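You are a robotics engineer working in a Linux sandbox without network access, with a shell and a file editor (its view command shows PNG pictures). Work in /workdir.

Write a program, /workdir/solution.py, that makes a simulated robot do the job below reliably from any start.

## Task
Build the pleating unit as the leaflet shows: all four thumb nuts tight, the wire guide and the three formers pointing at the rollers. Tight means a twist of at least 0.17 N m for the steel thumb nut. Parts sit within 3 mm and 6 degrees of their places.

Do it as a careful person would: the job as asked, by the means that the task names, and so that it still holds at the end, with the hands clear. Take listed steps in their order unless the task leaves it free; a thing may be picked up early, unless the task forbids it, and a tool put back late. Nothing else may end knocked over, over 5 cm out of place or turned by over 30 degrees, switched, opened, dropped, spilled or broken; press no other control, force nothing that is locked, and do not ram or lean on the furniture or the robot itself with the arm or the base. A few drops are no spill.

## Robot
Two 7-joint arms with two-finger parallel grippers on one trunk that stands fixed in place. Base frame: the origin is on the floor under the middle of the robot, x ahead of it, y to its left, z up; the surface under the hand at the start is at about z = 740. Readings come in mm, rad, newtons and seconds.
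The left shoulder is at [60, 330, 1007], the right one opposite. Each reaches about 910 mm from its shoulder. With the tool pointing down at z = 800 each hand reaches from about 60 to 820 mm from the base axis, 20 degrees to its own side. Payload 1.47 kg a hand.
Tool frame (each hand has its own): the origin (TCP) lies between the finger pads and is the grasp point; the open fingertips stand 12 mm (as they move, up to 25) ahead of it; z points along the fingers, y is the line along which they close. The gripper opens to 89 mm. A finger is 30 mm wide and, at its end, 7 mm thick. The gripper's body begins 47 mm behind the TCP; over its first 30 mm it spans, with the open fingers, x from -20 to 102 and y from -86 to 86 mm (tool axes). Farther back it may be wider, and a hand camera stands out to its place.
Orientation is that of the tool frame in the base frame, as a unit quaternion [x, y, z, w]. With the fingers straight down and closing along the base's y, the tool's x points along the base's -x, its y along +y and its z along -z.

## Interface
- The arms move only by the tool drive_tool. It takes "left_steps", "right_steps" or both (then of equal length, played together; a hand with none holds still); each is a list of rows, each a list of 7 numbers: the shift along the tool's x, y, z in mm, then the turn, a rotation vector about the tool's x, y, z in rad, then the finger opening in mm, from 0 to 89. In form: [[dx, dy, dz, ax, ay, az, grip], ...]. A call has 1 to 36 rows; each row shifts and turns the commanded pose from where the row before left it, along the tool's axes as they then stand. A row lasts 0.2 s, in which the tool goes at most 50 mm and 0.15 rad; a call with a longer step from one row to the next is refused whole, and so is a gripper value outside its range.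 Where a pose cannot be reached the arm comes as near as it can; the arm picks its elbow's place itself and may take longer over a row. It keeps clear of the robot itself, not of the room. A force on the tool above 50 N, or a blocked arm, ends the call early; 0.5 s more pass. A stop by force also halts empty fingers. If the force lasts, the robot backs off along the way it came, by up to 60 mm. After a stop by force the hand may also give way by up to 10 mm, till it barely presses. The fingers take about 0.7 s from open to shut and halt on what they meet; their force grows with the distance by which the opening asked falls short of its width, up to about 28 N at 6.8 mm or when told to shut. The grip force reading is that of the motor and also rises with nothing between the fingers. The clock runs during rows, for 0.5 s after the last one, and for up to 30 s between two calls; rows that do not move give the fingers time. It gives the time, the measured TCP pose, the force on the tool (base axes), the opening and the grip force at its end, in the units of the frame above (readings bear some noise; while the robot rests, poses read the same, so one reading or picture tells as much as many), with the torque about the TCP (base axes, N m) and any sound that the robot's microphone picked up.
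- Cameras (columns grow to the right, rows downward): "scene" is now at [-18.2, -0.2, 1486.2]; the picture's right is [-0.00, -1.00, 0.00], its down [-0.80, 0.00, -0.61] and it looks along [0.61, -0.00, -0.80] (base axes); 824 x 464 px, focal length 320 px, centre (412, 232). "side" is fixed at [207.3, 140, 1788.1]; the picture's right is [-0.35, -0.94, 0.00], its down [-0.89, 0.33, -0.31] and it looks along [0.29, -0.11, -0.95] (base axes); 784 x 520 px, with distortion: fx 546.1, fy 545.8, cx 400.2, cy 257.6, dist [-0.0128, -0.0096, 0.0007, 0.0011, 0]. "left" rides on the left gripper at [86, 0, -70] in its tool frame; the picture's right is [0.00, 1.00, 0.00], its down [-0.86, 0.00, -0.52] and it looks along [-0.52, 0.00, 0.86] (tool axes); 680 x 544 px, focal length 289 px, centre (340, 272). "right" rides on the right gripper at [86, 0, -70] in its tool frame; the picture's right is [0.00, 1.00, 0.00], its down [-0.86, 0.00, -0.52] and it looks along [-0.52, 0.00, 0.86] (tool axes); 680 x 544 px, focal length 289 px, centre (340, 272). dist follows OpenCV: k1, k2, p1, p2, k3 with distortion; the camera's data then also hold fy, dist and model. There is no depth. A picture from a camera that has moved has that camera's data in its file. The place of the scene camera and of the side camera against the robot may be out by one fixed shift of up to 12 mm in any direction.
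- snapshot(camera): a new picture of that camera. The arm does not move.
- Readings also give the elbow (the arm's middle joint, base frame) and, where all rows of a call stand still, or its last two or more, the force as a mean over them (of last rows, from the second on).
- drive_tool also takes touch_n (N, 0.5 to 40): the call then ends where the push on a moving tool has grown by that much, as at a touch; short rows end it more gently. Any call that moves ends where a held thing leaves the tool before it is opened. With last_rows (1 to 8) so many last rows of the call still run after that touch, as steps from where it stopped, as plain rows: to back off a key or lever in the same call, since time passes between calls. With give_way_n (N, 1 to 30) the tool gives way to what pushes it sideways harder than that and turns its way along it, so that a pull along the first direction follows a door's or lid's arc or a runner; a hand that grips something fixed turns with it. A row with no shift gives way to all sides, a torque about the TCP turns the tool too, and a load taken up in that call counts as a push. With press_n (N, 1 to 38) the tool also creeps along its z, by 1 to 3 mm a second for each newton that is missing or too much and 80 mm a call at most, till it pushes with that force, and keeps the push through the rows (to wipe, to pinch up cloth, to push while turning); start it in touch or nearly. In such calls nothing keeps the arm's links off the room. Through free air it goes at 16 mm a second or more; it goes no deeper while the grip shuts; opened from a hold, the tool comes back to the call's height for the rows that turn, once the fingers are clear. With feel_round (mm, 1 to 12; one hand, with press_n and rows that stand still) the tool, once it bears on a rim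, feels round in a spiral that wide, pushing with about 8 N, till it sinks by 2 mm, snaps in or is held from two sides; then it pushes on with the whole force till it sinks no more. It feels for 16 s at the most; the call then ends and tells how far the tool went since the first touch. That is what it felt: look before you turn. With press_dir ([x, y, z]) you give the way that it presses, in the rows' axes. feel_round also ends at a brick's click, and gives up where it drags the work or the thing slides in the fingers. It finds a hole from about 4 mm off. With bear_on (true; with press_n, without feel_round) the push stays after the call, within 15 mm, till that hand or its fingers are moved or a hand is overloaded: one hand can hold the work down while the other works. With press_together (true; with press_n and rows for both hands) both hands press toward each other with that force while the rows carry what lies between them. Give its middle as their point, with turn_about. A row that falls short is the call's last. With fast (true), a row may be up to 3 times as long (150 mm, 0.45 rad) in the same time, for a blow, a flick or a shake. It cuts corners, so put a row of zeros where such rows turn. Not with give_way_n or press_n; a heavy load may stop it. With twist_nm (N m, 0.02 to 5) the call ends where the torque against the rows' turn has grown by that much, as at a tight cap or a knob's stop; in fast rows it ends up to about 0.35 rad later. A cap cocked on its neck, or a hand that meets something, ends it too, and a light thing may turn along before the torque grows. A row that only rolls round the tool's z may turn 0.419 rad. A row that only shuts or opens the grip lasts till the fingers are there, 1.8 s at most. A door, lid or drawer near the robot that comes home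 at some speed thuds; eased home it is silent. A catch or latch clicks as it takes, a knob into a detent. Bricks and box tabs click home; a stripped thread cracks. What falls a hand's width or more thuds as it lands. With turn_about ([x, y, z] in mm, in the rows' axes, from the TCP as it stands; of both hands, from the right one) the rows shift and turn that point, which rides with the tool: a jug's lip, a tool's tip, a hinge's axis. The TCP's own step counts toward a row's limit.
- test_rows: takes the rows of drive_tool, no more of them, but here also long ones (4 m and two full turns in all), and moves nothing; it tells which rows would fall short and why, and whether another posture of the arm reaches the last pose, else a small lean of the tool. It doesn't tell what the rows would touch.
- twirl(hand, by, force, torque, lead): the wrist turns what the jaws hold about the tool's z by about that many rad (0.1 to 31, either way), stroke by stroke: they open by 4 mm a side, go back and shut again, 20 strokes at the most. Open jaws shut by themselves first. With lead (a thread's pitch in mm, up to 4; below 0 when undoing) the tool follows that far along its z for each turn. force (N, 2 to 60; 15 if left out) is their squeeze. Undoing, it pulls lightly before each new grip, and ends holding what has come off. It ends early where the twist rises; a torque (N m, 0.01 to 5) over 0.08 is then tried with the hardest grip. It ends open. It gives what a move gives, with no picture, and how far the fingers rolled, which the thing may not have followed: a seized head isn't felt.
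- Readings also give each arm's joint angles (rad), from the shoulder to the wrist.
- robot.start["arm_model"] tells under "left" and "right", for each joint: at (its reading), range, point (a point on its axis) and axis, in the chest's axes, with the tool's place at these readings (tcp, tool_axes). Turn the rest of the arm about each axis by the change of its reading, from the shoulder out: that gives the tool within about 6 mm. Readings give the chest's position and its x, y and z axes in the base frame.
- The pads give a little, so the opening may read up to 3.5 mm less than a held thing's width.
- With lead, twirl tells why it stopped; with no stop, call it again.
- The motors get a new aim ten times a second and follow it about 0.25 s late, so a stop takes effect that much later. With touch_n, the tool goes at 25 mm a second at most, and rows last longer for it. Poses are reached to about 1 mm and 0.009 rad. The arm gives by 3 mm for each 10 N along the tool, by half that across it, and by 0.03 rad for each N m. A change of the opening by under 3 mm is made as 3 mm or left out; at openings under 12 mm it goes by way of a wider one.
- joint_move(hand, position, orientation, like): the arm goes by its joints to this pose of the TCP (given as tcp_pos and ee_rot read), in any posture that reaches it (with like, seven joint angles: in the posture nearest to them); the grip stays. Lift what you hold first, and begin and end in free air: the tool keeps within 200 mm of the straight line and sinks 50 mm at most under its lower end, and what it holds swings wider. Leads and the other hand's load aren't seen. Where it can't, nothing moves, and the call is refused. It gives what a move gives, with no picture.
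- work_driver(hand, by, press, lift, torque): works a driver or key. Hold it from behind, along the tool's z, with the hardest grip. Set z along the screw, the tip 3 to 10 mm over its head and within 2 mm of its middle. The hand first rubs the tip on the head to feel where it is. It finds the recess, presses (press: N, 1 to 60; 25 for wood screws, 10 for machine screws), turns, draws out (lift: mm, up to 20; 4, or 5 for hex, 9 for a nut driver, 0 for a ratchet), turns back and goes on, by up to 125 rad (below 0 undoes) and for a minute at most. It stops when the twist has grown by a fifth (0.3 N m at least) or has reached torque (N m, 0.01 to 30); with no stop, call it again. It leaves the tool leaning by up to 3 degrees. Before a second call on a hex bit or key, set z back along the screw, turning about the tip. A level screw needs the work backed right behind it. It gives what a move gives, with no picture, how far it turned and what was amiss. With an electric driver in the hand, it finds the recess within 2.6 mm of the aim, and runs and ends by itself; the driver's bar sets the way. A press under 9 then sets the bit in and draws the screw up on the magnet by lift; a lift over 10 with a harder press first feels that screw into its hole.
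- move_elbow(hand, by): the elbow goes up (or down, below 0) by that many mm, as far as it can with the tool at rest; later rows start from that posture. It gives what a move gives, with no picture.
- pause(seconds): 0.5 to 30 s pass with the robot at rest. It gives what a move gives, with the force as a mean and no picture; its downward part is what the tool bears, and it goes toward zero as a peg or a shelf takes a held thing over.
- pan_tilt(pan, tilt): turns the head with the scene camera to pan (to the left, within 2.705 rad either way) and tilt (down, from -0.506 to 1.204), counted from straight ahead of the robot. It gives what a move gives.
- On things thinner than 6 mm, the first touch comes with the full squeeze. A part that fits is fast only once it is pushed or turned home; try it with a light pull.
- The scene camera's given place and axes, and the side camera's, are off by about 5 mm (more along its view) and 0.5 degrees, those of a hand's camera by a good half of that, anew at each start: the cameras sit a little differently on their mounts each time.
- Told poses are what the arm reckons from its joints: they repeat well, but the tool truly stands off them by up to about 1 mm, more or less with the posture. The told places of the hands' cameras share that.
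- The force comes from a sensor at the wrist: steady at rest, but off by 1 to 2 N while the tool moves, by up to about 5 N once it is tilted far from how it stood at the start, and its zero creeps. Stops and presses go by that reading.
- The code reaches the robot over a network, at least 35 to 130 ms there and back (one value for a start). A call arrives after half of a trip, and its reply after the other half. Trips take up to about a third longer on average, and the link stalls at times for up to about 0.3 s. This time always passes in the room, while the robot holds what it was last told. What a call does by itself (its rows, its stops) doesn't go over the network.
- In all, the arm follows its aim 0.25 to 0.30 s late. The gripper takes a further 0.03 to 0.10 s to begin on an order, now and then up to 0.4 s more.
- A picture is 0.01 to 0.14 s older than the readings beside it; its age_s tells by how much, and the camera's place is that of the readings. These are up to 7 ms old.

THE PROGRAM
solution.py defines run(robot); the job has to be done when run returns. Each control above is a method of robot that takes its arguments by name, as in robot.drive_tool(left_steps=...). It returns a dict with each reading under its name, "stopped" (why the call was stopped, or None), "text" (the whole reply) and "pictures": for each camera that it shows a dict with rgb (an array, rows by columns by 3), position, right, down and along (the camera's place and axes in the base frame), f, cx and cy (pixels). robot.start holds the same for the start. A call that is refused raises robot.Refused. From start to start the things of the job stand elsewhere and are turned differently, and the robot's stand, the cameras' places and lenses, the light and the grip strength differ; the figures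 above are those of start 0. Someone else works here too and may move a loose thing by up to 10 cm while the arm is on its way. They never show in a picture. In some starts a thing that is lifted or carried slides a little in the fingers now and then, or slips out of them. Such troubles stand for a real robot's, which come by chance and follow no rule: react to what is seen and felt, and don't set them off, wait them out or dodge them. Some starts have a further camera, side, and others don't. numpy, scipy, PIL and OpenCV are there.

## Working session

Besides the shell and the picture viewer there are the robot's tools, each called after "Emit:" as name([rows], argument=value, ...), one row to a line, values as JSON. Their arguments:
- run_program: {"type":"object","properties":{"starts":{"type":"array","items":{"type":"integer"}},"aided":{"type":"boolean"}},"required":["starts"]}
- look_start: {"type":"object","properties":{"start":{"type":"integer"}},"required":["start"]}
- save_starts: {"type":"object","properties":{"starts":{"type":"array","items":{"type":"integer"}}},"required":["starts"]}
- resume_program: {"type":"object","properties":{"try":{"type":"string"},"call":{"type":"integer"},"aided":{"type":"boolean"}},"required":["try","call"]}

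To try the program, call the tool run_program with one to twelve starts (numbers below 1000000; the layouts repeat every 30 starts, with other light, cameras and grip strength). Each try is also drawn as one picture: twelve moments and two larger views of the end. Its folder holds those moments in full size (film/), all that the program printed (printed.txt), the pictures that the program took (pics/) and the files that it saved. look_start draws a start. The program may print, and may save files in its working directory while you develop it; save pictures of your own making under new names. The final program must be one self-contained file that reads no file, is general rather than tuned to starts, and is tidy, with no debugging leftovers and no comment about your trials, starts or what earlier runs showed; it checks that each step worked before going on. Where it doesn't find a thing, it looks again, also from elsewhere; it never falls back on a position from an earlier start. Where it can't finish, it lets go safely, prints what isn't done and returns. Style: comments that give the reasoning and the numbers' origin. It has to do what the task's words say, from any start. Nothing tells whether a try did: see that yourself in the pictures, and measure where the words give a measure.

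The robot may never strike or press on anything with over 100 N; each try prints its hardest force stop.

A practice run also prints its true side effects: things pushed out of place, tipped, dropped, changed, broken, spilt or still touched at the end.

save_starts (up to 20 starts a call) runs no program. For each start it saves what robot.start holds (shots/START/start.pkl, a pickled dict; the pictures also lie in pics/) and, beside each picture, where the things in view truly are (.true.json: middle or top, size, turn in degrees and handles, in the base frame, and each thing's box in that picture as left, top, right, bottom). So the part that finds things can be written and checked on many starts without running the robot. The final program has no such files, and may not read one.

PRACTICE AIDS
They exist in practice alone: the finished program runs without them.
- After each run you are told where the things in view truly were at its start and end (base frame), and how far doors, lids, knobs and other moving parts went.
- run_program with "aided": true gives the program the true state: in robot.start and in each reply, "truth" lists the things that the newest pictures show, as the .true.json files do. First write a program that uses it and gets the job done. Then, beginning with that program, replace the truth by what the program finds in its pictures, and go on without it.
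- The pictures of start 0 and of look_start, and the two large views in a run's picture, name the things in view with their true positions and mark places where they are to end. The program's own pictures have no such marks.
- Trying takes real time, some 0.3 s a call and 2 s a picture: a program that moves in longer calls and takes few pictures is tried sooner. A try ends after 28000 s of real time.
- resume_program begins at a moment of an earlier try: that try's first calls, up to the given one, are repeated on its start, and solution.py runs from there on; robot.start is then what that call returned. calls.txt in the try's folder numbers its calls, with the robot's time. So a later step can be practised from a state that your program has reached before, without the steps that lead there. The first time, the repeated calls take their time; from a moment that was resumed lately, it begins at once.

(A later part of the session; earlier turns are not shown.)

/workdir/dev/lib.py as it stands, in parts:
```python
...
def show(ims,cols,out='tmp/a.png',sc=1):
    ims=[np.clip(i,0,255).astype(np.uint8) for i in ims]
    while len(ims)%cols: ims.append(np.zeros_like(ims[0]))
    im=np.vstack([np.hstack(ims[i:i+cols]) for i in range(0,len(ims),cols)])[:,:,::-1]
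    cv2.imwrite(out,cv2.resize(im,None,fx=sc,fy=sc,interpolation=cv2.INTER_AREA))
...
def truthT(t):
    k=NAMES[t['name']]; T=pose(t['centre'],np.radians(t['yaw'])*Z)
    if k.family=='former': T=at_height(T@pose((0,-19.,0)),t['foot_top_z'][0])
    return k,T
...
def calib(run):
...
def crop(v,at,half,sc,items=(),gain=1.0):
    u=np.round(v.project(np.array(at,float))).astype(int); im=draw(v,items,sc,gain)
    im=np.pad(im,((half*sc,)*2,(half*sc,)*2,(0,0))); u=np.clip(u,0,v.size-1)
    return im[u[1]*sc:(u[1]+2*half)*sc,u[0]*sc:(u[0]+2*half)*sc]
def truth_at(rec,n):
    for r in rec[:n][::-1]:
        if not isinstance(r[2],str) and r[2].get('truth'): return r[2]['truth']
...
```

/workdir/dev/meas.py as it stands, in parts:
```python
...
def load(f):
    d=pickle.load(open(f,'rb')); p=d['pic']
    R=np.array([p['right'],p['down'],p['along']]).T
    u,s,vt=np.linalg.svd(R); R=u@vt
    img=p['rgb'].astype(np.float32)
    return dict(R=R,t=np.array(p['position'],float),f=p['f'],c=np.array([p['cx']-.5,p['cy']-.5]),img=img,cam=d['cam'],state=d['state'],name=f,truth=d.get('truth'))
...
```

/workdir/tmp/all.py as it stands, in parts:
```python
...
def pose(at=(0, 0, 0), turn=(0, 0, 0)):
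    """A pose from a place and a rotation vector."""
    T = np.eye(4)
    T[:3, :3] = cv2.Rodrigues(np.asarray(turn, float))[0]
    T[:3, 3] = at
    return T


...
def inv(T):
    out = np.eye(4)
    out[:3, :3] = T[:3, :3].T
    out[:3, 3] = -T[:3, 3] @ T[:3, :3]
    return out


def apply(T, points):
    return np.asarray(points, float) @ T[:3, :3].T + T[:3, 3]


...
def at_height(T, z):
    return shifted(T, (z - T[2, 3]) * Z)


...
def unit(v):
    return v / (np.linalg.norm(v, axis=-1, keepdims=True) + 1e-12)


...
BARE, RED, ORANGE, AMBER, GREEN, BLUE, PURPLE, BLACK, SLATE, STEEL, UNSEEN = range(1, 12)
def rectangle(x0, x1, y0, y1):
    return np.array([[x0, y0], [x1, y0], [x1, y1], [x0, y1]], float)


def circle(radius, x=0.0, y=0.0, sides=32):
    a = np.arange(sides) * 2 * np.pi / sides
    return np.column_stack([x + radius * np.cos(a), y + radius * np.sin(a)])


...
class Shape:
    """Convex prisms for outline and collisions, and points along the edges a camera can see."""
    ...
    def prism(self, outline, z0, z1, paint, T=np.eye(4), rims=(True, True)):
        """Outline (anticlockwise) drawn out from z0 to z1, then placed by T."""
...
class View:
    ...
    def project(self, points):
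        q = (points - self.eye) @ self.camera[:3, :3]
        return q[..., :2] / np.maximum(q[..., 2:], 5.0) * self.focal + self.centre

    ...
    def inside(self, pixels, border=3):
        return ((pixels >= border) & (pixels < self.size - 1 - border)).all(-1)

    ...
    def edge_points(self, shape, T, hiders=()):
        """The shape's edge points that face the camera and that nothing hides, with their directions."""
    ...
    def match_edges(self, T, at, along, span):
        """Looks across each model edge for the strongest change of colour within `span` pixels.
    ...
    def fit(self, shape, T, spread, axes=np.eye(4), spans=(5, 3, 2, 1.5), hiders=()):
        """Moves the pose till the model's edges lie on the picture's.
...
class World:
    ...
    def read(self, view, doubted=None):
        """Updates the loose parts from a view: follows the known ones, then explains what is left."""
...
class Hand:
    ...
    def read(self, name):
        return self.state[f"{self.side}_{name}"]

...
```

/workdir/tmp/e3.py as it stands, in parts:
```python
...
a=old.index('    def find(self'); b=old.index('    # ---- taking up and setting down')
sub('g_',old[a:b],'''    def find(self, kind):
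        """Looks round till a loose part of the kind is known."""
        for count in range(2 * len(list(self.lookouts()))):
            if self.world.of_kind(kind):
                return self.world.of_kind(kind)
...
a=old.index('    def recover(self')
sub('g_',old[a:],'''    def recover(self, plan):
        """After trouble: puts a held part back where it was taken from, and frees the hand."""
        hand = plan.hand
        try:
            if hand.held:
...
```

```bash
cd /workdir && python - <<'E'
import cv2,numpy as np
ims=[cv2.imread(f'runs/013_start5/fit{n}.jpg')[330:830,430:930] for n in (429,432,451,478)]
cv2.imwrite('tmp/a.png',np.vstack([np.hstack(ims[:2]),np.hstack(ims[2:])]))
E
cat src/c_view.py
```

```text
# ---------------------------------------------------------------- one picture

CAMERA_AXES = pose(turn=-np.arctan2(86, 143) * Y) @ pose_of_axes((0, 0, 0), Y, -X, Z)


class View:
    """A hand camera's picture with the camera's pose and a colour class for each pixel."""

    def __init__(self, picture, tcp, opening, mount=None, tint=None):
        self.rgb = picture["rgb"].astype(np.float32)
        self.focal = picture["f"]
        self.centre = np.array([picture["cx"], picture["cy"]]) - 0.5   # pixel middles are whole numbers
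        self.size = np.array(self.rgb.shape[1::-1])
        self.opening = opening
        # The picture's axes are given more finely than the tool's quaternion.
        u, _, vt = np.linalg.svd(np.column_stack([picture[k] for k in ("right", "down", "along")]))
        self.tool = pose_of_axes(tcp, *(u @ vt @ CAMERA_AXES[:3, :3].T).T)
        self.set_mount(mount)
        self.tint = self.table_tint() if tint is None else tint
        self.paint = self.classify()

    def place(self, mount):
        self.camera = self.tool @ pose(CAMERA_AT) @ CAMERA_AXES @ mount
        self.eye = self.camera[:3, 3]

    def set_mount(self, mount):
        """mount: how the camera truly sits against its drawing; None while that is unknown."""
        self.place(np.eye(4) if mount is None else mount)
        self.fingers = Shape(step=100)
        for T, half in finger_boxes(self.opening):
            self.fingers.prism(rectangle(-half[0], half[0], -half[1], half[1]), -half[2], half[2], BLACK, T)
        # The gripper's body fills the rows from 465 on; an unknown mount shifts the fingers by 15 px.
        hand = self.outline(self.fingers, self.tool, 15 if mount is None else 3)
        hand[465:] = True
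        self.open = ~hand

    def project(self, points):
        q = (points - self.eye) @ self.camera[:3, :3]
        return q[..., :2] / np.maximum(q[..., 2:], 5.0) * self.focal + self.centre

    def on_level(self, pixels, z):
        """Where the rays through these pixels meet the height z (far away if they don't)."""
        q = (np.asarray(pixels, float) - self.centre) / self.focal
        rays = np.concatenate([q, np.ones(q.shape[:-1] + (1,))], -1) @ self.camera[:3, :3].T
        return self.eye + rays * (z - self.eye[2]) / np.minimum(rays[..., 2:], -1e-3)

    def inside(self, pixels, border=3):
        return ((pixels >= border) & (pixels < self.size - 1 - border)).all(-1)

    def look_up(self, image, pixels):
        u, v = np.moveaxis(np.clip(np.round(pixels), 0, self.size - 1).astype(int), -1, 0)
        return image[v, u]

    def outline(self, shape, T, grow=0):
        """Mask of the pixels that the shape covers."""
        mask = np.zeros(self.rgb.shape[:2], np.uint8)
        for solid in shape.solids:
            fill(mask, self.project(apply(T, solid.corners)), 1)
        if grow:
            mask = cv2.dilate(mask, cv2.getStructuringElement(cv2.MORPH_ELLIPSE, (2 * grow + 1,) * 2))
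        return mask > 0

    def showing(self, area):
        """Mask of the pixels that look at this piece (x0, x1, y0, y1) of the table."""
        x, y, _ = np.moveaxis(self.on_level(np.indices(self.size).T, TABLE), -1, 0)
        return (x > area[0]) & (x < area[1]) & (y > area[2]) & (y < area[3]) & self.open

    def table_tint(self):
        """The table's colour with green as 1. It is the commonest colour; clipped pixels don't count."""
        rgb = self.rgb[self.showing((300, 780, -480, 560))]
        rgb = rgb[(rgb[:, 1] > np.percentile(rgb[:, 1], 30))]
        rgb = rgb[rgb[:, 1] <= max(245, np.percentile(rgb[:, 1], 15))]
        return np.median(rgb / rgb[:, 1:2], 0)

    def classify(self):
        """Colours are taken against the table's, which removes the camera's cast and exposure."""
        smooth = cv2.GaussianBlur(self.rgb, (0, 0), 0.8)
        rgb = smooth / self.tint.astype(np.float32)
        hue, sat, value = cv2.split(cv2.cvtColor(rgb, cv2.COLOR_RGB2HSV))
        # The table is pale green, so against it grey steel lacks green, by 7 % or so.
        soft = cv2.GaussianBlur(rgb, (0, 0), 1.0)
        pink = (soft[..., 0] + soft[..., 2]) / (2 * soft[..., 1] + 1) - 1
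        table = value[self.open & (sat < 0.05) & (value > 60)]
        value = value / (np.percentile(table, 70) if len(table) > 500 else np.percentile(value, 90))
        paint = np.full(hue.shape, BARE, np.uint8)
        paint[(pink > 0.024) & ((smooth[..., 1] < 245) | (value > 1.1)) | (value > 1.3)] = STEEL
        paint[(value < 0.6) & (sat > 0.1) & (hue > 200) & (hue < 305)] = SLATE
        paint[value < 0.36] = BLACK
        # Hues: red 3, orange 20, gold 36 and yellow 42, green 143, blue 224, purple 264.
        for code, first, last, least in ((RED, -20, 11, 0.4), (ORANGE, 11, 28, 0.4), (AMBER, 28, 65, 0.35),
                                         (GREEN, 110, 175, 0.3), (BLUE, 205, 243, 0.42), (PURPLE, 250, 290, 0.3)):
            paint[((hue - first) % 360 < last - first) & (sat > least) & (value > 0.22)] = code
        return paint

    def edge_points(self, shape, T, hiders=()):
        """The shape's edge points that face the camera and that nothing hides, with their directions."""
        eye = apply(inv(T), self.eye)
        at, along, one, other = shape.edges.transpose(1, 0, 2)
        front = [((eye - at) * normal).sum(1) > 0 for normal in (one, other)]
        bend = (one * other).sum(1)
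        facet = (bend > 0.9) & (bend < 0.9999)     # between facets of a round wall: seen only in outline
        keep = (front[0] ^ front[1]) | (front[0] & ~facet)
        at, along = at[keep], along[keep]
        points = apply(T, at)
        pixels = self.project(points)
        seen = self.inside(pixels, 5) & (pixels[:, 1] < 465)
        seen &= self.look_up(self.open, pixels) | (apply(inv(self.tool), points)[:, 2] < 45)
        for body, B in [(shape, T), (self.fingers, self.tool), *hiders]:
            index = np.flatnonzero(seen)
            seen[index[hidden(body, B, points[index], self.eye)]] = False
        return at[seen], along[seen]

    def match_edges(self, T, at, along, span):
        """Looks across each model edge for the strongest change of colour within `span` pixels.

        Gives the normals in the picture, the pixels found and the steepness there.
        """
        if not len(at):
            return np.zeros((0, 2)), np.zeros((0, 2)), np.zeros(0)
        pixels = self.project(apply(T, at))
        tangent = unit(self.project(apply(T, at + 0.1 * along)) - pixels)
        normal = tangent[:, ::-1] * (1, -1)
        steps = np.arange(-span - 1.5, span + 1.6, 0.5)
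        profile = 0
        for aside in (-1, 0, 1):
            q = ((pixels + aside * tangent)[:, None] + steps[:, None] * normal[:, None]).astype(np.float32)
            profile = profile + cv2.remap(self.rgb, q[..., 0], q[..., 1], cv2.INTER_LINEAR,
                                          borderMode=cv2.BORDER_REPLICATE) / 3
        slope = np.linalg.norm(profile[:, 2:] - profile[:, :-2], axis=2)
        steps = steps[1:-1]
        peak = (slope[:, 2:-2] >= slope[:, 1:-3]) & (slope[:, 2:-2] >= slope[:, 3:-1])
        # The root keeps a faint edge in place from losing to a strong one farther off.
        score = peak * np.sqrt(slope[:, 2:-2]) * np.exp(-(steps[2:-2] / span) ** 2)
        i, rows = score.argmax(1) + 2, np.arange(len(at))
        a, b, c = (slope[rows, i + k] for k in (-2, 0, 2))
        offset = steps[i] + np.clip(0.5 * (a - c) / np.minimum(a - 2 * b + c, -1e-6), -0.5, 0.5)
        return normal, pixels + offset[:, None] * normal, b * (score.max(1) > 0)

    def fit(self, shape, T, spread, axes=np.eye(4), spans=(5, 3, 2, 1.5), hiders=()):
        """Moves the pose till the model's edges lie on the picture's.

        spread: how far it may be off, as three shifts and three turns along `axes`.
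        Gives the pose and the share of the model's edges that the picture bears out.
        """
        R, spread, change, support = axes[:3, :3], np.asarray(spread, float), np.zeros(6), 0.0
        start = T
        for span in spans:
            at, along = self.edge_points(shape, T, hiders)
            if len(at) < 12:
                return T, 0.0
            normal, found, slope = self.match_edges(T, at, along, span)
            trust = np.clip((slope - 2) / 8, 0, 1)     # grain alone gives 2 grey levels a pixel
            for _ in range(4):
                points = apply(T, at)
                pixels = self.project(points)
                miss = ((found - pixels) * normal).sum(1)
                # Pixels along the normal for each mm that a point moves.
                depth = (points - self.eye) @ self.camera[:3, 2]
                lean = -((pixels - self.centre) * normal).sum(1)
                pull = np.column_stack([normal * self.focal, lean]) / depth[:, None] @ self.camera[:3, :3].T
                J = np.hstack([pull @ R, np.cross(points - T[:3, 3], pull) @ R]) * spread
                weight = trust / (1 + (miss / max(0.4, span / 3)) ** 2) ** 2
                change += spread * np.linalg.solve(J.T * weight @ J + np.eye(6),
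                                                   J.T @ (weight * miss) - change / np.maximum(spread, 1e-9))
                T = pose(start[:3, 3] + R @ change[:3], R @ change[3:]) @ shifted(start, -start[:3, 3])
            support = np.mean((abs(miss) < 0.9) & (slope > 3.5))
            if shape.long and span == spans[0]:
                shift = max(np.arange(-26, 27, 1.3), key=lambda x: self.ends(T @ pose(x * X), at, along)[0])
                start, T = shifted(start, shift * T[:3, 0]), shifted(T, shift * T[:3, 0])
        return T, min(support, self.ends(T, at, along)[1] + 0.2) if shape.long else support

    def ends(self, T, at, along):
        """How steep the picture is on the edges across a long part's axis, and the share of them borne out."""
        across = abs(along[:, 0]) < 0.5
        at, along = at[across], along[across]
        normal, found, slope = self.match_edges(T, at, along, 1.5)
        pixels = self.project(apply(T, at))
        weight = (normal * unit(self.project(apply(T, at + X)) - pixels)).sum(1) ** 4
        weight = weight / (weight.sum() + 1e-9) * (abs(((found - pixels) * normal).sum(1)) < 1.3)
        return weight @ np.sqrt(slope), weight @ (slope > 3.5)

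    def evidence(self, shape, T):
        """Edge points borne out, less those that are not. A notch or hole on the right face tips this."""
        at, along = self.edge_points(shape, T)
        normal, found, slope = self.match_edges(T, at, along, 1.5)
        miss = ((found - self.project(apply(T, at))) * normal).sum(1)
        return 2 * np.count_nonzero((abs(miss) < 0.9) & (slope > 3.5)) - len(at)

    def best_fit(self, shape, guesses, handicap, spread, axes, hiders=()):
        """Fits from each guess. Gives the best pose, after the handicap for unlikely ones, and its quality."""
        fits = []
        for guess in guesses:
            T, support = self.fit(shape, guess, spread, axes, (4, 2.5, 1.5), hiders)
            fits.append((support - handicap(T), support, T))
        fits = sorted(fits, key=lambda f: -f[0])[:5]
        colours = [self.agreement(shape, T)[0] for _, _, T in fits]
        (_, support, T), right = max(zip(fits, colours), key=lambda f: f[0][0] + 0.5 * f[1])
        dbg("   fit", support, right)  #D
        return T, min(support, right + 0.3)

    def render(self, shape, T, scale=1.0):
        """The colour classes that the shape would show, on a canvas of its own, and that canvas's corner."""
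        eye = apply(inv(T), self.eye)
        polygons = [np.clip(self.project(apply(T, s.corners)), -300, 980) for s in shape.solids]
        low = np.floor(np.vstack(polygons).min(0)) - 5
        size = np.ceil((np.vstack(polygons).max(0) + 5 - low) * scale).astype(int)
        drawn = np.zeros(size[::-1], np.uint8)
        facing = [s.planes[s.planes[:, :3] @ eye > s.planes[:, 3]] for s in shape.solids]
        # Another solid is in front of the main one if it lies beyond a face that the eye sees.
        ahead = [(s.corners @ facing[0][:, :3].T > facing[0][:, 3] - 0.1).all(0).any() for s in shape.solids]
        for k in sorted(range(len(ahead)), key=lambda k: (bool(ahead[k]), k == 0)):
            solid, faces, polygon = shape.solids[k], facing[k], (polygons[k] - low) * scale
            if solid.paint == STEEL:
                # Steel that mirrors the table looks like the table, so only faces that mirror upward count.
                fill(drawn, polygon, UNSEEN)
                sight = unit(solid.corners.mean(0) - eye)
                upward = (sight - 2 * (faces[:, :3] @ sight)[:, None] * faces[:, :3]) @ T[2, :3] > 0.1
                polygon = polygon[(abs(solid.corners @ faces[upward, :3].T - faces[upward, 3]) < 1e-6).any(1)]
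            if len(polygon):
                fill(drawn, polygon, solid.paint)
        for ring, normal in shape.holes:
            if (eye - ring[0]) @ normal > 0:
                fill(drawn, (self.project(apply(T, ring)) - low) * scale, BLACK)
        return drawn, low

    def window(self, image, low, size, scale=1.0):
        """A piece of a class image, from the corner `low` on; UNSEEN beyond the picture."""
        M = np.array([[1 / scale, 0, low[0]], [0, 1 / scale, low[1]]])
        return cv2.warpAffine(image, M, tuple(int(n) for n in size), borderValue=UNSEEN,
                              flags=cv2.INTER_NEAREST | cv2.WARP_INVERSE_MAP)

    def agreement(self, shape, T, classes=None):
        """Shares of the shape: in its right colour, shown as bare table or plate, and in view.

        Its own colour spilling over the outline counts against the first.
        """
        drawn, low = self.render(shape, T)
        classes = np.where(self.open, self.paint, UNSEEN).astype(np.uint8) if classes is None else classes
        shown = self.window(classes, low, drawn.shape[::-1])
        body = (drawn > 0).astype(np.uint8)
        judged = (drawn > 0) & (drawn != UNSEEN)
        seen = judged & (shown != UNSEEN)
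        if not seen.any():
            return 0.0, 0.0, 0.0
        ring = cv2.dilate(body, np.ones((9, 9))) > cv2.dilate(body, np.ones((5, 5)))
        paint = shape.solids[0].paint
        right = (shown == drawn) | (drawn == BLACK) & (shown == paint)     # a far hole blurs away
        spill = np.mean(shown[ring] == paint)
        return (right[seen].mean() - 0.5 * spill, np.isin(shown[seen], (BARE, SLATE)).mean(),
                seen.sum() / judged.sum())

    def slide(self, shape, T, classes, blob_area, reach):
        """Shifts a guessed pose level, by up to `reach` mm, to where its colours fit best."""
        per_mm = self.focal / ((T[:3, 3] - self.eye) @ self.camera[:3, 2])
        scale = min(1.0, 0.6 / per_mm)
        drawn, low = self.render(shape, T, scale)
        margin = int(reach * per_mm * scale) + 1
        shown = self.window(classes, low - margin / scale, np.add(drawn.shape[::-1], 2 * margin), scale)

        def overlap(a, b):
            return cv2.matchTemplate(a.astype(np.float32), b.astype(np.float32), cv2.TM_CCORR)

        paint = shape.solids[0].paint
        covered = overlap(shown == paint, drawn == paint)
        right = covered + sum(overlap(shown == p, drawn == p) for p in {STEEL, BLACK} - {paint} if p in drawn)
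        judged = (drawn > 0) & (drawn != UNSEEN)
        union = judged.sum() - 0.7 * overlap(shown == UNSEEN, judged) + 1
        score = right / (union + np.maximum(blob_area * scale ** 2 - covered, 0))
        _, best, _, where = cv2.minMaxLoc(score)
        pixel = self.project(T[:3, 3]) + (np.array(where) - margin) / scale
        return best, shifted(T, self.on_level(pixel, T[2, 3]) - T[:3, 3])


def fill(image, pixels, value):
    """Paints the convex hull of the pixels, placed to a sixteenth of a pixel."""
    hull = cv2.convexHull(np.round(np.clip(pixels, -3000, 3000) * 16).astype(np.int32))
    cv2.fillConvexPoly(image, hull, int(value), shift=4)


def hidden(shape, T, points, eye):
    """Which points a shape hides from the eye. It is shrunk by 0.3 mm, not to hide its own edges."""
    points, eye = apply(inv(T), points), apply(inv(T), eye)
    out = np.zeros(len(points), bool)
    for solid in shape.solids:
        normals, reach = solid.planes[:, :3], solid.planes[:, 3] - 0.3
        rate = (points - eye) @ normals.T
        t = (reach - normals @ eye) / np.where(abs(rate) < 1e-9, 1e-9, rate)
        out |= np.where(rate < 0, t, 0).max(1) < np.minimum(np.where(rate < 0, 1, t).min(1), 1)
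    return out
```

View /workdir/tmp/a.png

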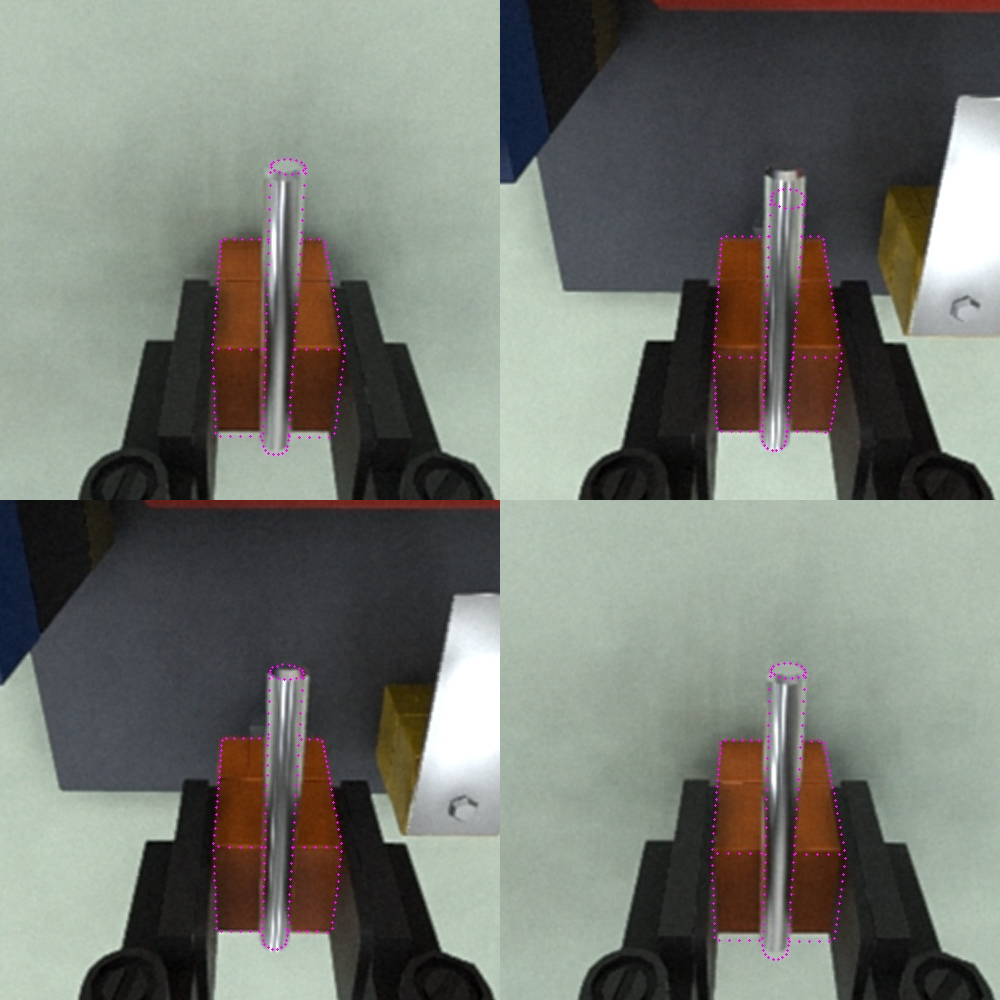

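```bash
cd /workdir && python - <<'E'
import json
for t in json.load(open('shots/5/pics/000_scene.true.json'))['things']:
    if 'former' in t['name'] or 'wire' in t['name']: print(t)
E
for s in 0 5 8; do grep -E "PLAN (orange|yellow|green|purple)|^\[.*hold" runs/013_start$s/log.txt | sed -n '/PLAN purple/,$p' | cut -c1-150; done; cat dev/meas.py | head -60
```

```text
{'name': 'orange wire guide', 'centre': [903.0, -182.0, 761.0], 'size': [24.0, 62.0, 42.0], 'yaw': -114.0, 'tilt': 0, 'foot_top_z': [740.0, 781.0]}
{'name': 'yellow pleat former', 'centre': [744.0, 91.0, 758.0], 'size': [24.0, 62.0, 36.0], 'yaw': 73.0, 'tilt': 0, 'foot_top_z': [740.0, 775.0], 'box': [389, 165, 402, 181]}
{'name': 'green pleat former', 'centre': [725.0, -362.0, 756.0], 'size': [24.0, 62.0, 32.0], 'yaw': 113.0, 'tilt': 0, 'foot_top_z': [740.0, 772.0], 'box': [544, 175, 567, 190]}
{'name': 'purple pleat former', 'centre': [735.0, -20.0, 755.0], 'size': [24.0, 62.0, 30.0], 'yaw': -151.0, 'tilt': 0, 'foot_top_z': [740.0, 769.0], 'box': [421, 173, 443, 190]}
[305 t=583] PLAN purple former [ 775. -238.  740.] turns 0.0 q 0.85 right w 24.0 open 42.0 lean 7.5 G [ 0.   -2.94 36.35] cost 0.45 -> purple former d
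[312 t=593] hold [0.65 0.16 0.69] [ 0.14 -3.09  0.28] 0.74 | est-true [-0.45  0.02 -0.83] yaw -62.0 tilt 0
[315 t=598] hold [-0.66  0.02  2.26] [ 0.03  4.89 -0.02] 0.73 | est-true [-0.84 -0.1  -2.54] yaw -90.0 tilt 0
[322 t=611] PLAN green former [ 757. -308.  740.] turns 0.0 q 0.84 right w 24.0 open 42.0 lean 0.0 G [ 0.   0.  38.1] cost 0.16 -> green former drop 0
[329 t=622] hold [0.45 0.08 0.9 ] [0.17 1.22 0.27] 0.76 | est-true [-0.58 -0.04 -0.73] yaw -150.0 tilt 0
[332 t=628] hold [-0.01  0.02  0.13] [0.1  2.82 0.48] 0.83 | est-true [-0.65 -1.   -0.87] yaw -90.0 tilt 0
[341 t=643] PLAN yellow former [ 677. -169.  740.] turns 0.0 q 0.9 right w 24.0 open 42.0 lean 0.0 G [ 0.   0.  41.1] cost 0.27 -> yellow former drop 
[348 t=654] hold [-0.43  0.26  0.12] [0.6  1.3  0.49] 0.77 | est-true [-0.48 -0.68 -0.86] yaw -178.0 tilt 0
[351 t=661] hold [ 0.05 -0.02  0.19] [0.31 2.39 0.31] 0.79 | est-true [-0.55 -0.58 -0.13] yaw -90.0 tilt 0
[362 t=679] PLAN orange wire guide [ 669. -324.  740.] turns 0.0 q 0.88 right w 24.0 open 42.0 lean 0.0 G [ 0.   0.  43.3] cost 0.05 -> orange wire gu
[369 t=690] hold [0.01 0.07 0.65] [0.15 2.49 0.07] 0.63 | est-true [ 0.29 -0.12 -0.94] yaw -108.0 tilt 0
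[372 t=696] hold [-0.68  0.13  2.58] [ 0.32 95.38 -0.24] 0.83 | est-true [-2.3  -0.43 -1.18] yaw -90.0 tilt 0
[312 t=558] PLAN purple former [726.  -4. 740.] turns 0.0 q 0.91 right w 24.0 open 42.0 lean 16.71 G [ 2.48  7.39 41.59] cost 5.48 -> [371.  32. 782.]
[331 t=603] PLAN purple former [365.  27. 740.] turns 0.0 q 0.84 right w 24.0 open 42.0 lean 0.0 G [ 0.   0.  35.1] cost 0.03 -> purple former drop 0
[339 t=618] hold [-0.38  0.04  0.14] [ 0.08  0.38 -0.63] 0.76 | est-true [ 0.3  -0.42 -1.02] yaw -31.0 tilt 0
[342 t=623] hold [ 0.37 -0.07 -0.09] [-0.02  3.31  0.23] 0.84 | est-true [ 0.29 -0.42 -0.8 ] yaw -90.0 tilt 1
[350 t=636] PLAN green former [ 743. -355.  740.] turns 0.0 q 0.7 right w 24.0 open 42.0 lean 0.0 G [ 0.   0.  38.1] cost 0.06 -> green former drop 0
[357 t=647] hold [-0.22  0.11  0.49] [ 0.02 -0.49  0.04] 0.81 | est-true [ 0.02 -0.52 -0.14] yaw 113.0 tilt 0
[360 t=656] hold [ 0.14 -0.03 -0.13] [-0.06 -2.49  0.56] 0.88 | est-true [ 0.14 -0.45 -0.55] yaw -90.0 tilt 0
[370 t=672] PLAN yellow former [763.  85. 740.] turns 0.0 q 0.86 left w 24.0 open 42.0 lean 7.5 G [ 0.    3.33 42.3 ] cost 0.7 -> [362.  79. 782.] dro
[378 t=688] hold [-0.45 -0.24 -0.  ] [-0.62 -1.8   0.34] 0.81 | est-true [ 0.35  0.42 -0.33] yaw 73.0 tilt 0
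[387 t=701] PLAN yellow former [366.  77. 740.] turns 0.0 q 0.84 right w 24.0 open 42.0 lean 0.0 G [ 0.   0.  41.1] cost 0.22 -> yellow former drop 0
[395 t=717] hold [-0.4   0.09  0.9 ] [ 0.08 -0.19  0.04] 0.82 | est-true [ 0.52 -0.75 -1.08] yaw 60.0 tilt 0
[399 t=728] hold [ 0.13 -0.01 -0.33] [ 0.01 -2.66  0.3 ] 0.79 | est-true [ 0.83 -1.04 -0.65] yaw -90.0 tilt 0
[406 t=739] PLAN orange wire guide [ 885. -177.  740.] turns 0.0 q 0.84 right w 24.0 open 35.0 lean 30.83 G [  2.48 -16.81  47.21] cost 6.11 -> [359. 
[422 t=773] PLAN orange wire guide [366. 102. 740.] turns 0.0 q 0.8 right w 24.0 open 42.0 lean 0.0 G [ 0.   0.  43.3] cost 0.02 -> orange wire guide 
[429 t=782] hold [0.12 0.21 0.31] [ 0.68 -3.17  0.45] 0.62 | est-true [ 0.84 -0.74 -0.89] yaw -30.0 tilt 0
[432 t=787] hold [-0.16 -0.01  2.8 ] [ 0.65 98.7   0.13] 0.76 | est-true [-1.23 -1.12 -2.09] yaw -90.0 tilt 0
[441 t=801] PLAN orange wire guide [367. 103. 740.] turns 0.0 q 0.83 right w 24.0 open 42.0 lean 0.0 G [ 0.   0.  43.3] cost 0.02 -> orange wire guide
[448 t=811] hold [0.27 0.1  0.56] [ 0.07 -0.66 -0.38] 0.61 | est-true [ 0.51 -0.88 -1.16] yaw -31.0 tilt 0
[451 t=816] hold [-2.03  0.13  2.99] [ 0.33  9.06 -0.13] 0.79 | est-true [-1.25 -1.15 -4.18] yaw -90.0 tilt 0
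[471 t=849] PLAN orange wire guide [367. 102. 740.] turns 0.0 q 0.82 right w 24.0 open 42.0 lean 0.0 G [ 0.   0.  43.3] cost 0.01 -> orange wire guide
[478 t=859] hold [0.27 0.16 0.34] [0.11 3.75 0.11] 0.4 | est-true [ 0.99 -0.49  0.36] yaw -31.0 tilt 0
[482 t=863] PLAN orange wire guide [367. 102. 740.] turns 0.0 q 0.83 left w 24.0 open 42.0 lean 0.0 G [ 0.   0.  43.3] cost 0.25 -> orange wire guide 
[490 t=880] hold [ 1.96  0.41 -0.34] [0.6  1.57 0.94] 0.61 | est-true [ 2.33  2.05 -0.04] yaw -31.0 tilt 0
[493 t=885] hold [0.02 0.01 0.02] [-0.03  5.59  0.1 ] 0.64 | est-true [ 2.75 -0.34  0.48] yaw -90.0 tilt 0
[303 t=558] PLAN purple former [ 657. -215.  740.] turns 0.0 q 0.79 right w 24.0 open 42.0 lean 0.0 G [ 0.   0.  35.1] cost 0.06 -> purple former drop
[311 t=575] hold [0.29 0.28 0.47] [0.5  4.45 0.2 ] 0.74 | est-true [-0.13 -0.33 -0.73] yaw -103.0 tilt 0
[314 t=580] hold [ 0.41 -0.12 -0.16] [-0.02 -0.3   0.12] 0.83 | est-true [-0.15  0.05 -0.41] yaw -90.0 tilt 0
[325 t=599] PLAN green former [ 806. -315.  740.] turns 0.0 q 0.77 right w 24.0 open 42.0 lean 7.45 G [-2.48  0.   42.94] cost 5.01 -> [363.  21. 783.
[343 t=634] PLAN green former [365.  20. 740.] turns 0.0 q 0.81 right w 24.0 open 42.0 lean 0.0 G [ 0.   0.  38.1] cost 0.03 -> green former drop 0
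[351 t=649] hold [0.22 0.16 0.34] [ 0.47  3.41 -0.64] 0.74 | est-true [ 0.45 -0.49 -0.22] yaw -29.0 tilt 0
[354 t=654] hold [ 0.15 -0.01 -0.02] [ 0.21 -0.89  0.27] 0.75 | est-true [-0.08 -0.03 -0.43] yaw -89.0 tilt 0
[365 t=673] PLAN yellow former [ 682. -147.  740.] turns 0.0 q 0.83 right w 24.0 open 42.0 lean 7.5 G [ 0.    3.33 42.3 ] cost 0.45 -> yellow former d
[372 t=683] hold [0.46 0.13 0.13] [0.41 1.74 0.03] 0.69 | est-true [-0.14  0.02 -0.5 ] yaw -97.0 tilt 0
[375 t=688] hold [ 0.12 -0.02 -0.08] [ 0.15 -2.41  0.11] 0.74 | est-true [ 0.09  0.02 -0.46] yaw -90.0 tilt 0
[383 t=702] PLAN orange wire guide [ 675. -289.  740.] turns 0.0 q 0.79 right w 24.0 open 42.0 lean 0.0 G [ 0.   0.  43.3] cost 0.1 -> orange wire gui
[390 t=712] hold [ 1.77 -0.41 -0.27] [-0.73  1.16 -0.21] 0.62 | est-true [ 1.71 -0.42 -0.02] yaw -124.0 tilt 0
[393 t=719] hold [-0.11  0.1   0.09] [0.06 5.45 0.56] 0.59 | est-true [1.92 0.82 0.52] yaw -90.0 tilt 0
import numpy as np, cv2, pickle, glob
from scipy.spatial.transform import Rotation as Rot
from scipy.optimize import least_squares
np.set_printoptions(suppress=True,precision=3,linewidth=200)
def load(f):
    d=pickle.load(open(f,'rb')); p=d['pic']
    R=np.array([p['right'],p['down'],p['along']]).T
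    u,s,vt=np.linalg.svd(R); R=u@vt
    img=p['rgb'].astype(np.float32)
    return dict(R=R,t=np.array(p['position'],float),f=p['f'],c=np.array([p['cx']-.5,p['cy']-.5]),img=img,cam=d['cam'],state=d['state'],name=f,truth=d.get('truth'))
def cam(v,m=np.zeros(6),dv=np.zeros(6)):
    return Rot.from_rotvec(dv[3:]).as_matrix()@v['R']@Rot.from_rotvec(m[3:]).as_matrix(), v['t']+v['R']@m[:3]+dv[:3]
def proj(v,C,P):
    q=(P-C[1])@C[0]
    return q[...,:2]/q[...,2:]*v['f']+v['c']
def ray(v,C,uv):
    uv=np.asarray(uv,float); d=np.concatenate([(uv-v['c'])/v['f'],np.ones(uv.shape[:-1]+(1,))],-1)@C[0].T
    return d
def plane(v,C,uv,z):
    d=ray(v,C,uv); return C[1]+d*((z-C[1][2])/d[...,2:])
def search(img,uv,n,K,sig=None):
    s=np.arange(-K-1,K+1.01,.5); t=np.stack([-n[:,1],n[:,0]],1)
    acc=0
    for o in(-1,0,1):
        q=(uv+o*t)[:,None]+s[None,:,None]*n[:,None]
        acc=acc+cv2.remap(img,q[...,0].astype(np.float32),q[...,1].astype(np.float32),cv2.INTER_LINEAR,borderMode=cv2.BORDER_REPLICATE)
    acc=acc.reshape(len(uv),len(s),-1)/3
    g=np.linalg.norm(acc[:,2:]-acc[:,:-2],axis=2); s=s[1:-1]
    w=g*np.exp(-.5*(s/(sig or K))**2)
    i=np.clip(w.argmax(1),2,len(s)-3); r=np.arange(len(uv))
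    a,b,c=g[r,i-2],g[r,i],g[r,i+2]
    off=s[i]+np.clip(.5*(a-c)/np.minimum(a-2*b+c,-1e-6),-.6,.6)
    return off,b
def fingermask(v):
    m=(v['img'].max(2)<0).astype(np.uint8)
    for sgn in(-1,1):
        pts=np.array([[-122,312],[-148,312],[-185,385],[-340,480],[-340,544],[0,544],[0,475],[-135,475],[-92,380]],float)
        pts[:,0]=340+sgn*pts[:,0]; cv2.fillPoly(m,[pts.astype(np.int32)],1)
    return m
def Rz(a): return Rot.from_euler('z',a).as_matrix()
```

```bash
cd /workdir && cat > tmp/k15.py <<'E'
exec(open('dev/lib.py').read())
ims=[]
for run in('013_start5','013_start0','013_start8'):
    job,V,rec=calib(run); c=[]
    for n in V:
        tr=[t for t in truth_at(rec,n) or [] if 'wire' in t['name']]
        if not tr: continue
        v=V[n](); at=np.array(tr[0]['centre']); d=np.linalg.norm(at-v.eye); u=v.project(at)
        if d<260 and v.inside(u,50) and u[1]<430:
            k,T=truthT(tr[0]); s=unit(apply(inv(T),v.eye)-(0,19,20)); c.append((abs(s[0])*2+ (s[1]>.3)-d/300,n,d,at))
    for _,n,d,at in sorted(c,key=lambda x:-x[0])[:2]:
        v=V[n](); h=int(289*45/d); ims.append(cv2.resize(crop(v,at,h,1,(),1.3),(420,420),interpolation=cv2.INTER_CUBIC)); print(run,n,d)
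show(ims,3)
E
python tmp/k15.py
```

```text
013_start5 448 113.17435098273596
013_start5 478 114.15481669207229
013_start0 251 105.73745643264958
013_start0 329 154.96578894804506
013_start8 311 114.4376655943653
013_start8 393 112.64883651911747
```

View /workdir/tmp/a.png

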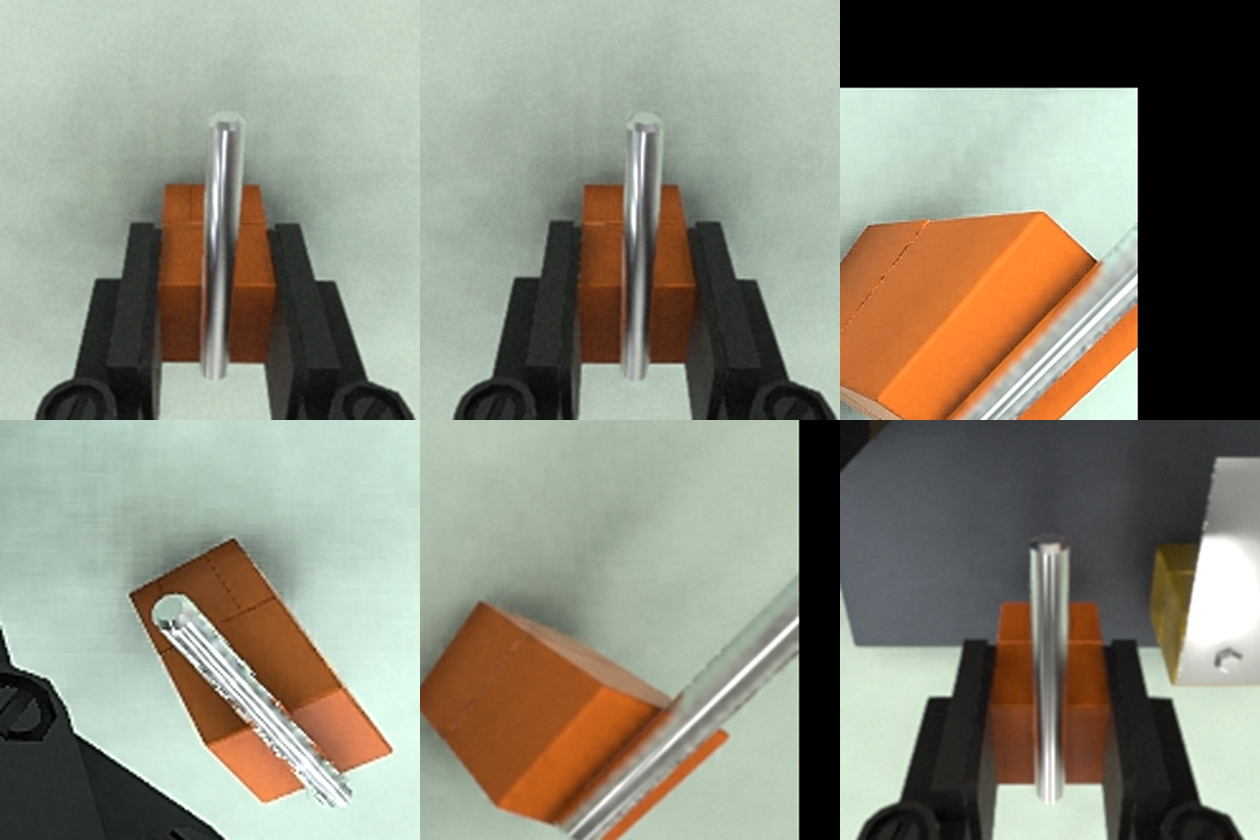

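```bash
cd /workdir && cat > tmp/k16.py <<'E'
exec(open('dev/lib.py').read())
which=sys.argv[1]
def shape_of(p):
    s=Shape(step=2.0).prism(rectangle(-p['w'],p['w'],-p['l'],p['l']),0,p['h'],ORANGE)
    if which=='wire':
        return s.prism(circle(p['r'],sides=16),p['y0'],p['y1'],STEEL,pose((0,0,p['c']),-np.pi/2*X))
    b=np.array([[-p['b'],p['y0']],[p['b'],p['y0']],[p['b'],p['ym']],[p['xt'],p['y1']],[-p['b'],p['y1']]],float)
    return s.prism(b,p['h'],p['h']+p['t'],STEEL,rims=(False,True))
p=dict(w=12,l=12,h=35.5,r=3,c=38.3,y0=-11,y1=50) if which=='wire' else dict(w=12,l=12,h={'purple':28,'green':31,'yellow':34}[which],t=1.2,b=11,y0=-10,ym=20,xt=2,y1=50)
data=[]
for run in('013_start5','013_start0','013_start8'):
    job,V,rec=calib(run); c=[]
    for n in V:
        tr=[t for t in truth_at(rec,n) or [] if which in t['name']]
        if not tr or tr[0]['foot_top_z'][0]>755: continue
        v=V[n](); at=np.array(tr[0]['centre']); d=np.linalg.norm(at-v.eye); u=v.project(at)
        if d<230 and v.inside(u,40) and u[1]<430:
            k,T=truthT(tr[0]); T=at_height(T,740 if T[2,3]<745 else 753.8)
            T,s=v.fit(shape_of(p),T,(2,2,.5,.002,.002,.03),spans=(7,5,3,2,1.5))
            if s>.5: data.append([v,T,run,n,d])
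print(len(data),[int(d[4]) for d in data])
def score(p,keep=False):
    sh=shape_of(p); tot=[]
    for d in data:
        v,T=d[:2]; T0=at_height(T,740 if T[2,3]<747 else 753.8)
        T,_=v.fit(sh,T0,(2,2,.4,.002,.002,.03),spans=(2.5,1.5))
        at,al=v.edge_points(sh,T); nm,f,sl=v.match_edges(T,at,al,2)
        m=((f-v.project(apply(T,at)))*nm).sum(1); tot.append(np.mean(np.exp(-m**2/.5)*(sl>3.5)))
        if keep: d[1]=T
    return np.mean(tot)
print(score(p))
for step in(.8,.4,.2):
    for k in p:
        c=[(score({**p,k:p[k]+d*step}),p[k]+d*step) for d in(-2,-1,0,1,2)]; p[k]=round(max(c)[1],2)
    print(p,score(p,True),flush=True)
show([cv2.resize(crop(v,apply(T,(0,15,25)),int(289*45/d),3,[(shape_of(p),T)],1.2),(400,400),interpolation=cv2.INTER_AREA) for v,T,_,_,d in data[::max(1,len(data)//6)][:6]],3,f'tmp/m_{which}.png')
E
(python tmp/k16.py wire; python tmp/k16.py purple) > tmp/o1 2>&1 & (python tmp/k16.py green; python tmp/k16.py yellow) > tmp/o2 2>&1; wait; cat tmp/o1 tmp/o2
```

```text
24 [218, 114, 218, 219, 113, 219, 219, 114, 218, 217, 112, 213, 223, 105, 154, 223, 117, 219, 229, 221, 114, 216, 111, 212]
0.6222315492069667
{'w': 12.0, 'l': 12.0, 'h': 34.7, 'r': 3.0, 'c': 37.5, 'y0': -10.2, 'y1': 49.2} 0.6716558676788532
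{'w': 12.0, 'l': 12.0, 'h': 34.7, 'r': 3.0, 'c': 37.5, 'y0': -10.2, 'y1': 49.2} 0.6713391888464665
{'w': 11.8, 'l': 12.0, 'h': 34.7, 'r': 3.0, 'c': 37.5, 'y0': -10.0, 'y1': 49.2} 0.69698728178991
35 [201, 225, 205, 222, 207, 195, 225, 215, 226, 226, 224, 112, 221, 164, 181, 196, 195, 191, 118, 147, 229, 166, 195, 225, 109, 212, 83, 223, 109, 218, 141, 222, 160, 228, 190]
0.6094261720590345
{'w': 11.2, 'l': 12.0, 'h': 28.0, 't': 1.2, 'b': 11.0, 'y0': -10.0, 'ym': 20.0, 'xt': 2.0, 'y1': 50.0} 0.620233145947538
{'w': 11.6, 'l': 11.6, 'h': 28.4, 't': 1.2, 'b': 11.0, 'y0': -10.0, 'ym': 20.0, 'xt': 2.0, 'y1': 50.0} 0.6479082419528736
{'w': 11.6, 'l': 11.6, 'h': 28.4, 't': 1.2, 'b': 11.0, 'y0': -10.0, 'ym': 20.0, 'xt': 2.0, 'y1': 50.0} 0.6508206207327315
20 [139, 165, 168, 166, 163, 175, 228, 117, 224, 147, 228, 168, 220, 222, 221, 111, 217, 139, 214, 161]
0.6540540557423377
{'w': 12.0, 'l': 12.0, 'h': 31.0, 't': 1.2, 'b': 11.0, 'y0': -10.0, 'ym': 20.8, 'xt': 2.0, 'y1': 50.0} 0.6587272217824072
{'w': 11.6, 'l': 11.6, 'h': 31.4, 't': 1.2, 'b': 11.0, 'y0': -10.0, 'ym': 20.4, 'xt': 2.0, 'y1': 49.6} 0.6839259364664635
{'w': 11.8, 'l': 11.6, 'h': 31.2, 't': 1.6, 'b': 11.0, 'y0': -10.4, 'ym': 20.2, 'xt': 2.0, 'y1': 49.6} 0.7063434037663602
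42 [221, 223, 222, 227, 223, 227, 224, 98, 214, 226, 138, 140, 146, 145, 142, 220, 221, 225, 217, 212, 223, 219, 89, 191, 226, 118, 222, 148, 226, 219, 212, 210, 208, 214, 215, 229, 125, 217, 110, 207, 141, 219]
0.6776919183377125
{'w': 12.0, 'l': 12.0, 'h': 33.2, 't': 2.0, 'b': 11.0, 'y0': -10.0, 'ym': 20.0, 'xt': 2.0, 'y1': 50.0} 0.691712342904082
{'w': 11.6, 'l': 12.0, 'h': 33.2, 't': 2.0, 'b': 11.0, 'y0': -10.0, 'ym': 20.0, 'xt': 2.0, 'y1': 50.0} 0.6936928733956018
{'w': 11.8, 'l': 11.8, 'h': 33.2, 't': 1.8, 'b': 11.0, 'y0': -10.0, 'ym': 19.8, 'xt': 1.8, 'y1': 50.0} 0.7053083356346347
```

```bash
cd /workdir && cat tmp/k6.py; cat dev/ed.py; ls runs
```

```text
exec(open('dev/lib.py').read())
import re,io
_LOG=io.StringIO()
for run in sys.argv[1:]:
    job,V,rec=calib(run); E={}
    for l in open(f'runs/{run}/log.txt'):
        m=re.match(r'\[(\d+) t=\d+\] hold',l)
        if not m: continue
        n=int(m[1]); v=V[n](); hand=[h for h in job.hands if h.side==rec[n-1][1]['camera']][0]
        tip=apply(v.tool,(0,0,20))
        t=min(truth_at(rec,n),key=lambda t:np.linalg.norm(t['centre']-tip)); kind,T=truthT(t)
        if t['tilt']>2 and kind.family!='roller': continue
        for dz in (0,-3):
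            hand.hold=inv(v.tool)@shifted(T,-dz*Z); hand.hold[1,3]=0
            ok=job.see_hold(hand,v,kind,True); e=inv(v.tool)@T; d=hand.hold[:3,3]-e[:3,3]
            E.setdefault((kind.family,dz),[]).append(d)
            if not ok or np.linalg.norm(d)>1.6: print(run,n,kind.name,dz,ok,d,_LOG.getvalue().splitlines()[-1][:80])
    for k,e in E.items(): print(run,k,len(e),np.mean(e,0),np.std(e,0))
def sub(f,a,b):
    import glob
    f=glob.glob('/workdir/src/'+f+'*')[0]
    s=open(f).read(); assert s.count(a)==1,(f,s.count(a),a); open(f,'w').write(s.replace(a,b))
003_start21
004_start21
005_start21
006_start21
007_start0
007_start1
007_start10
007_start11
007_start2
007_start3
007_start4
007_start5
007_start6
007_start7
007_start8
007_start9
008_start3
009_start3
010_start3
011_start0
011_start1
012_start0
012_start10
012_start5
012_start8
013_start0
013_start27
013_start5
013_start8
```

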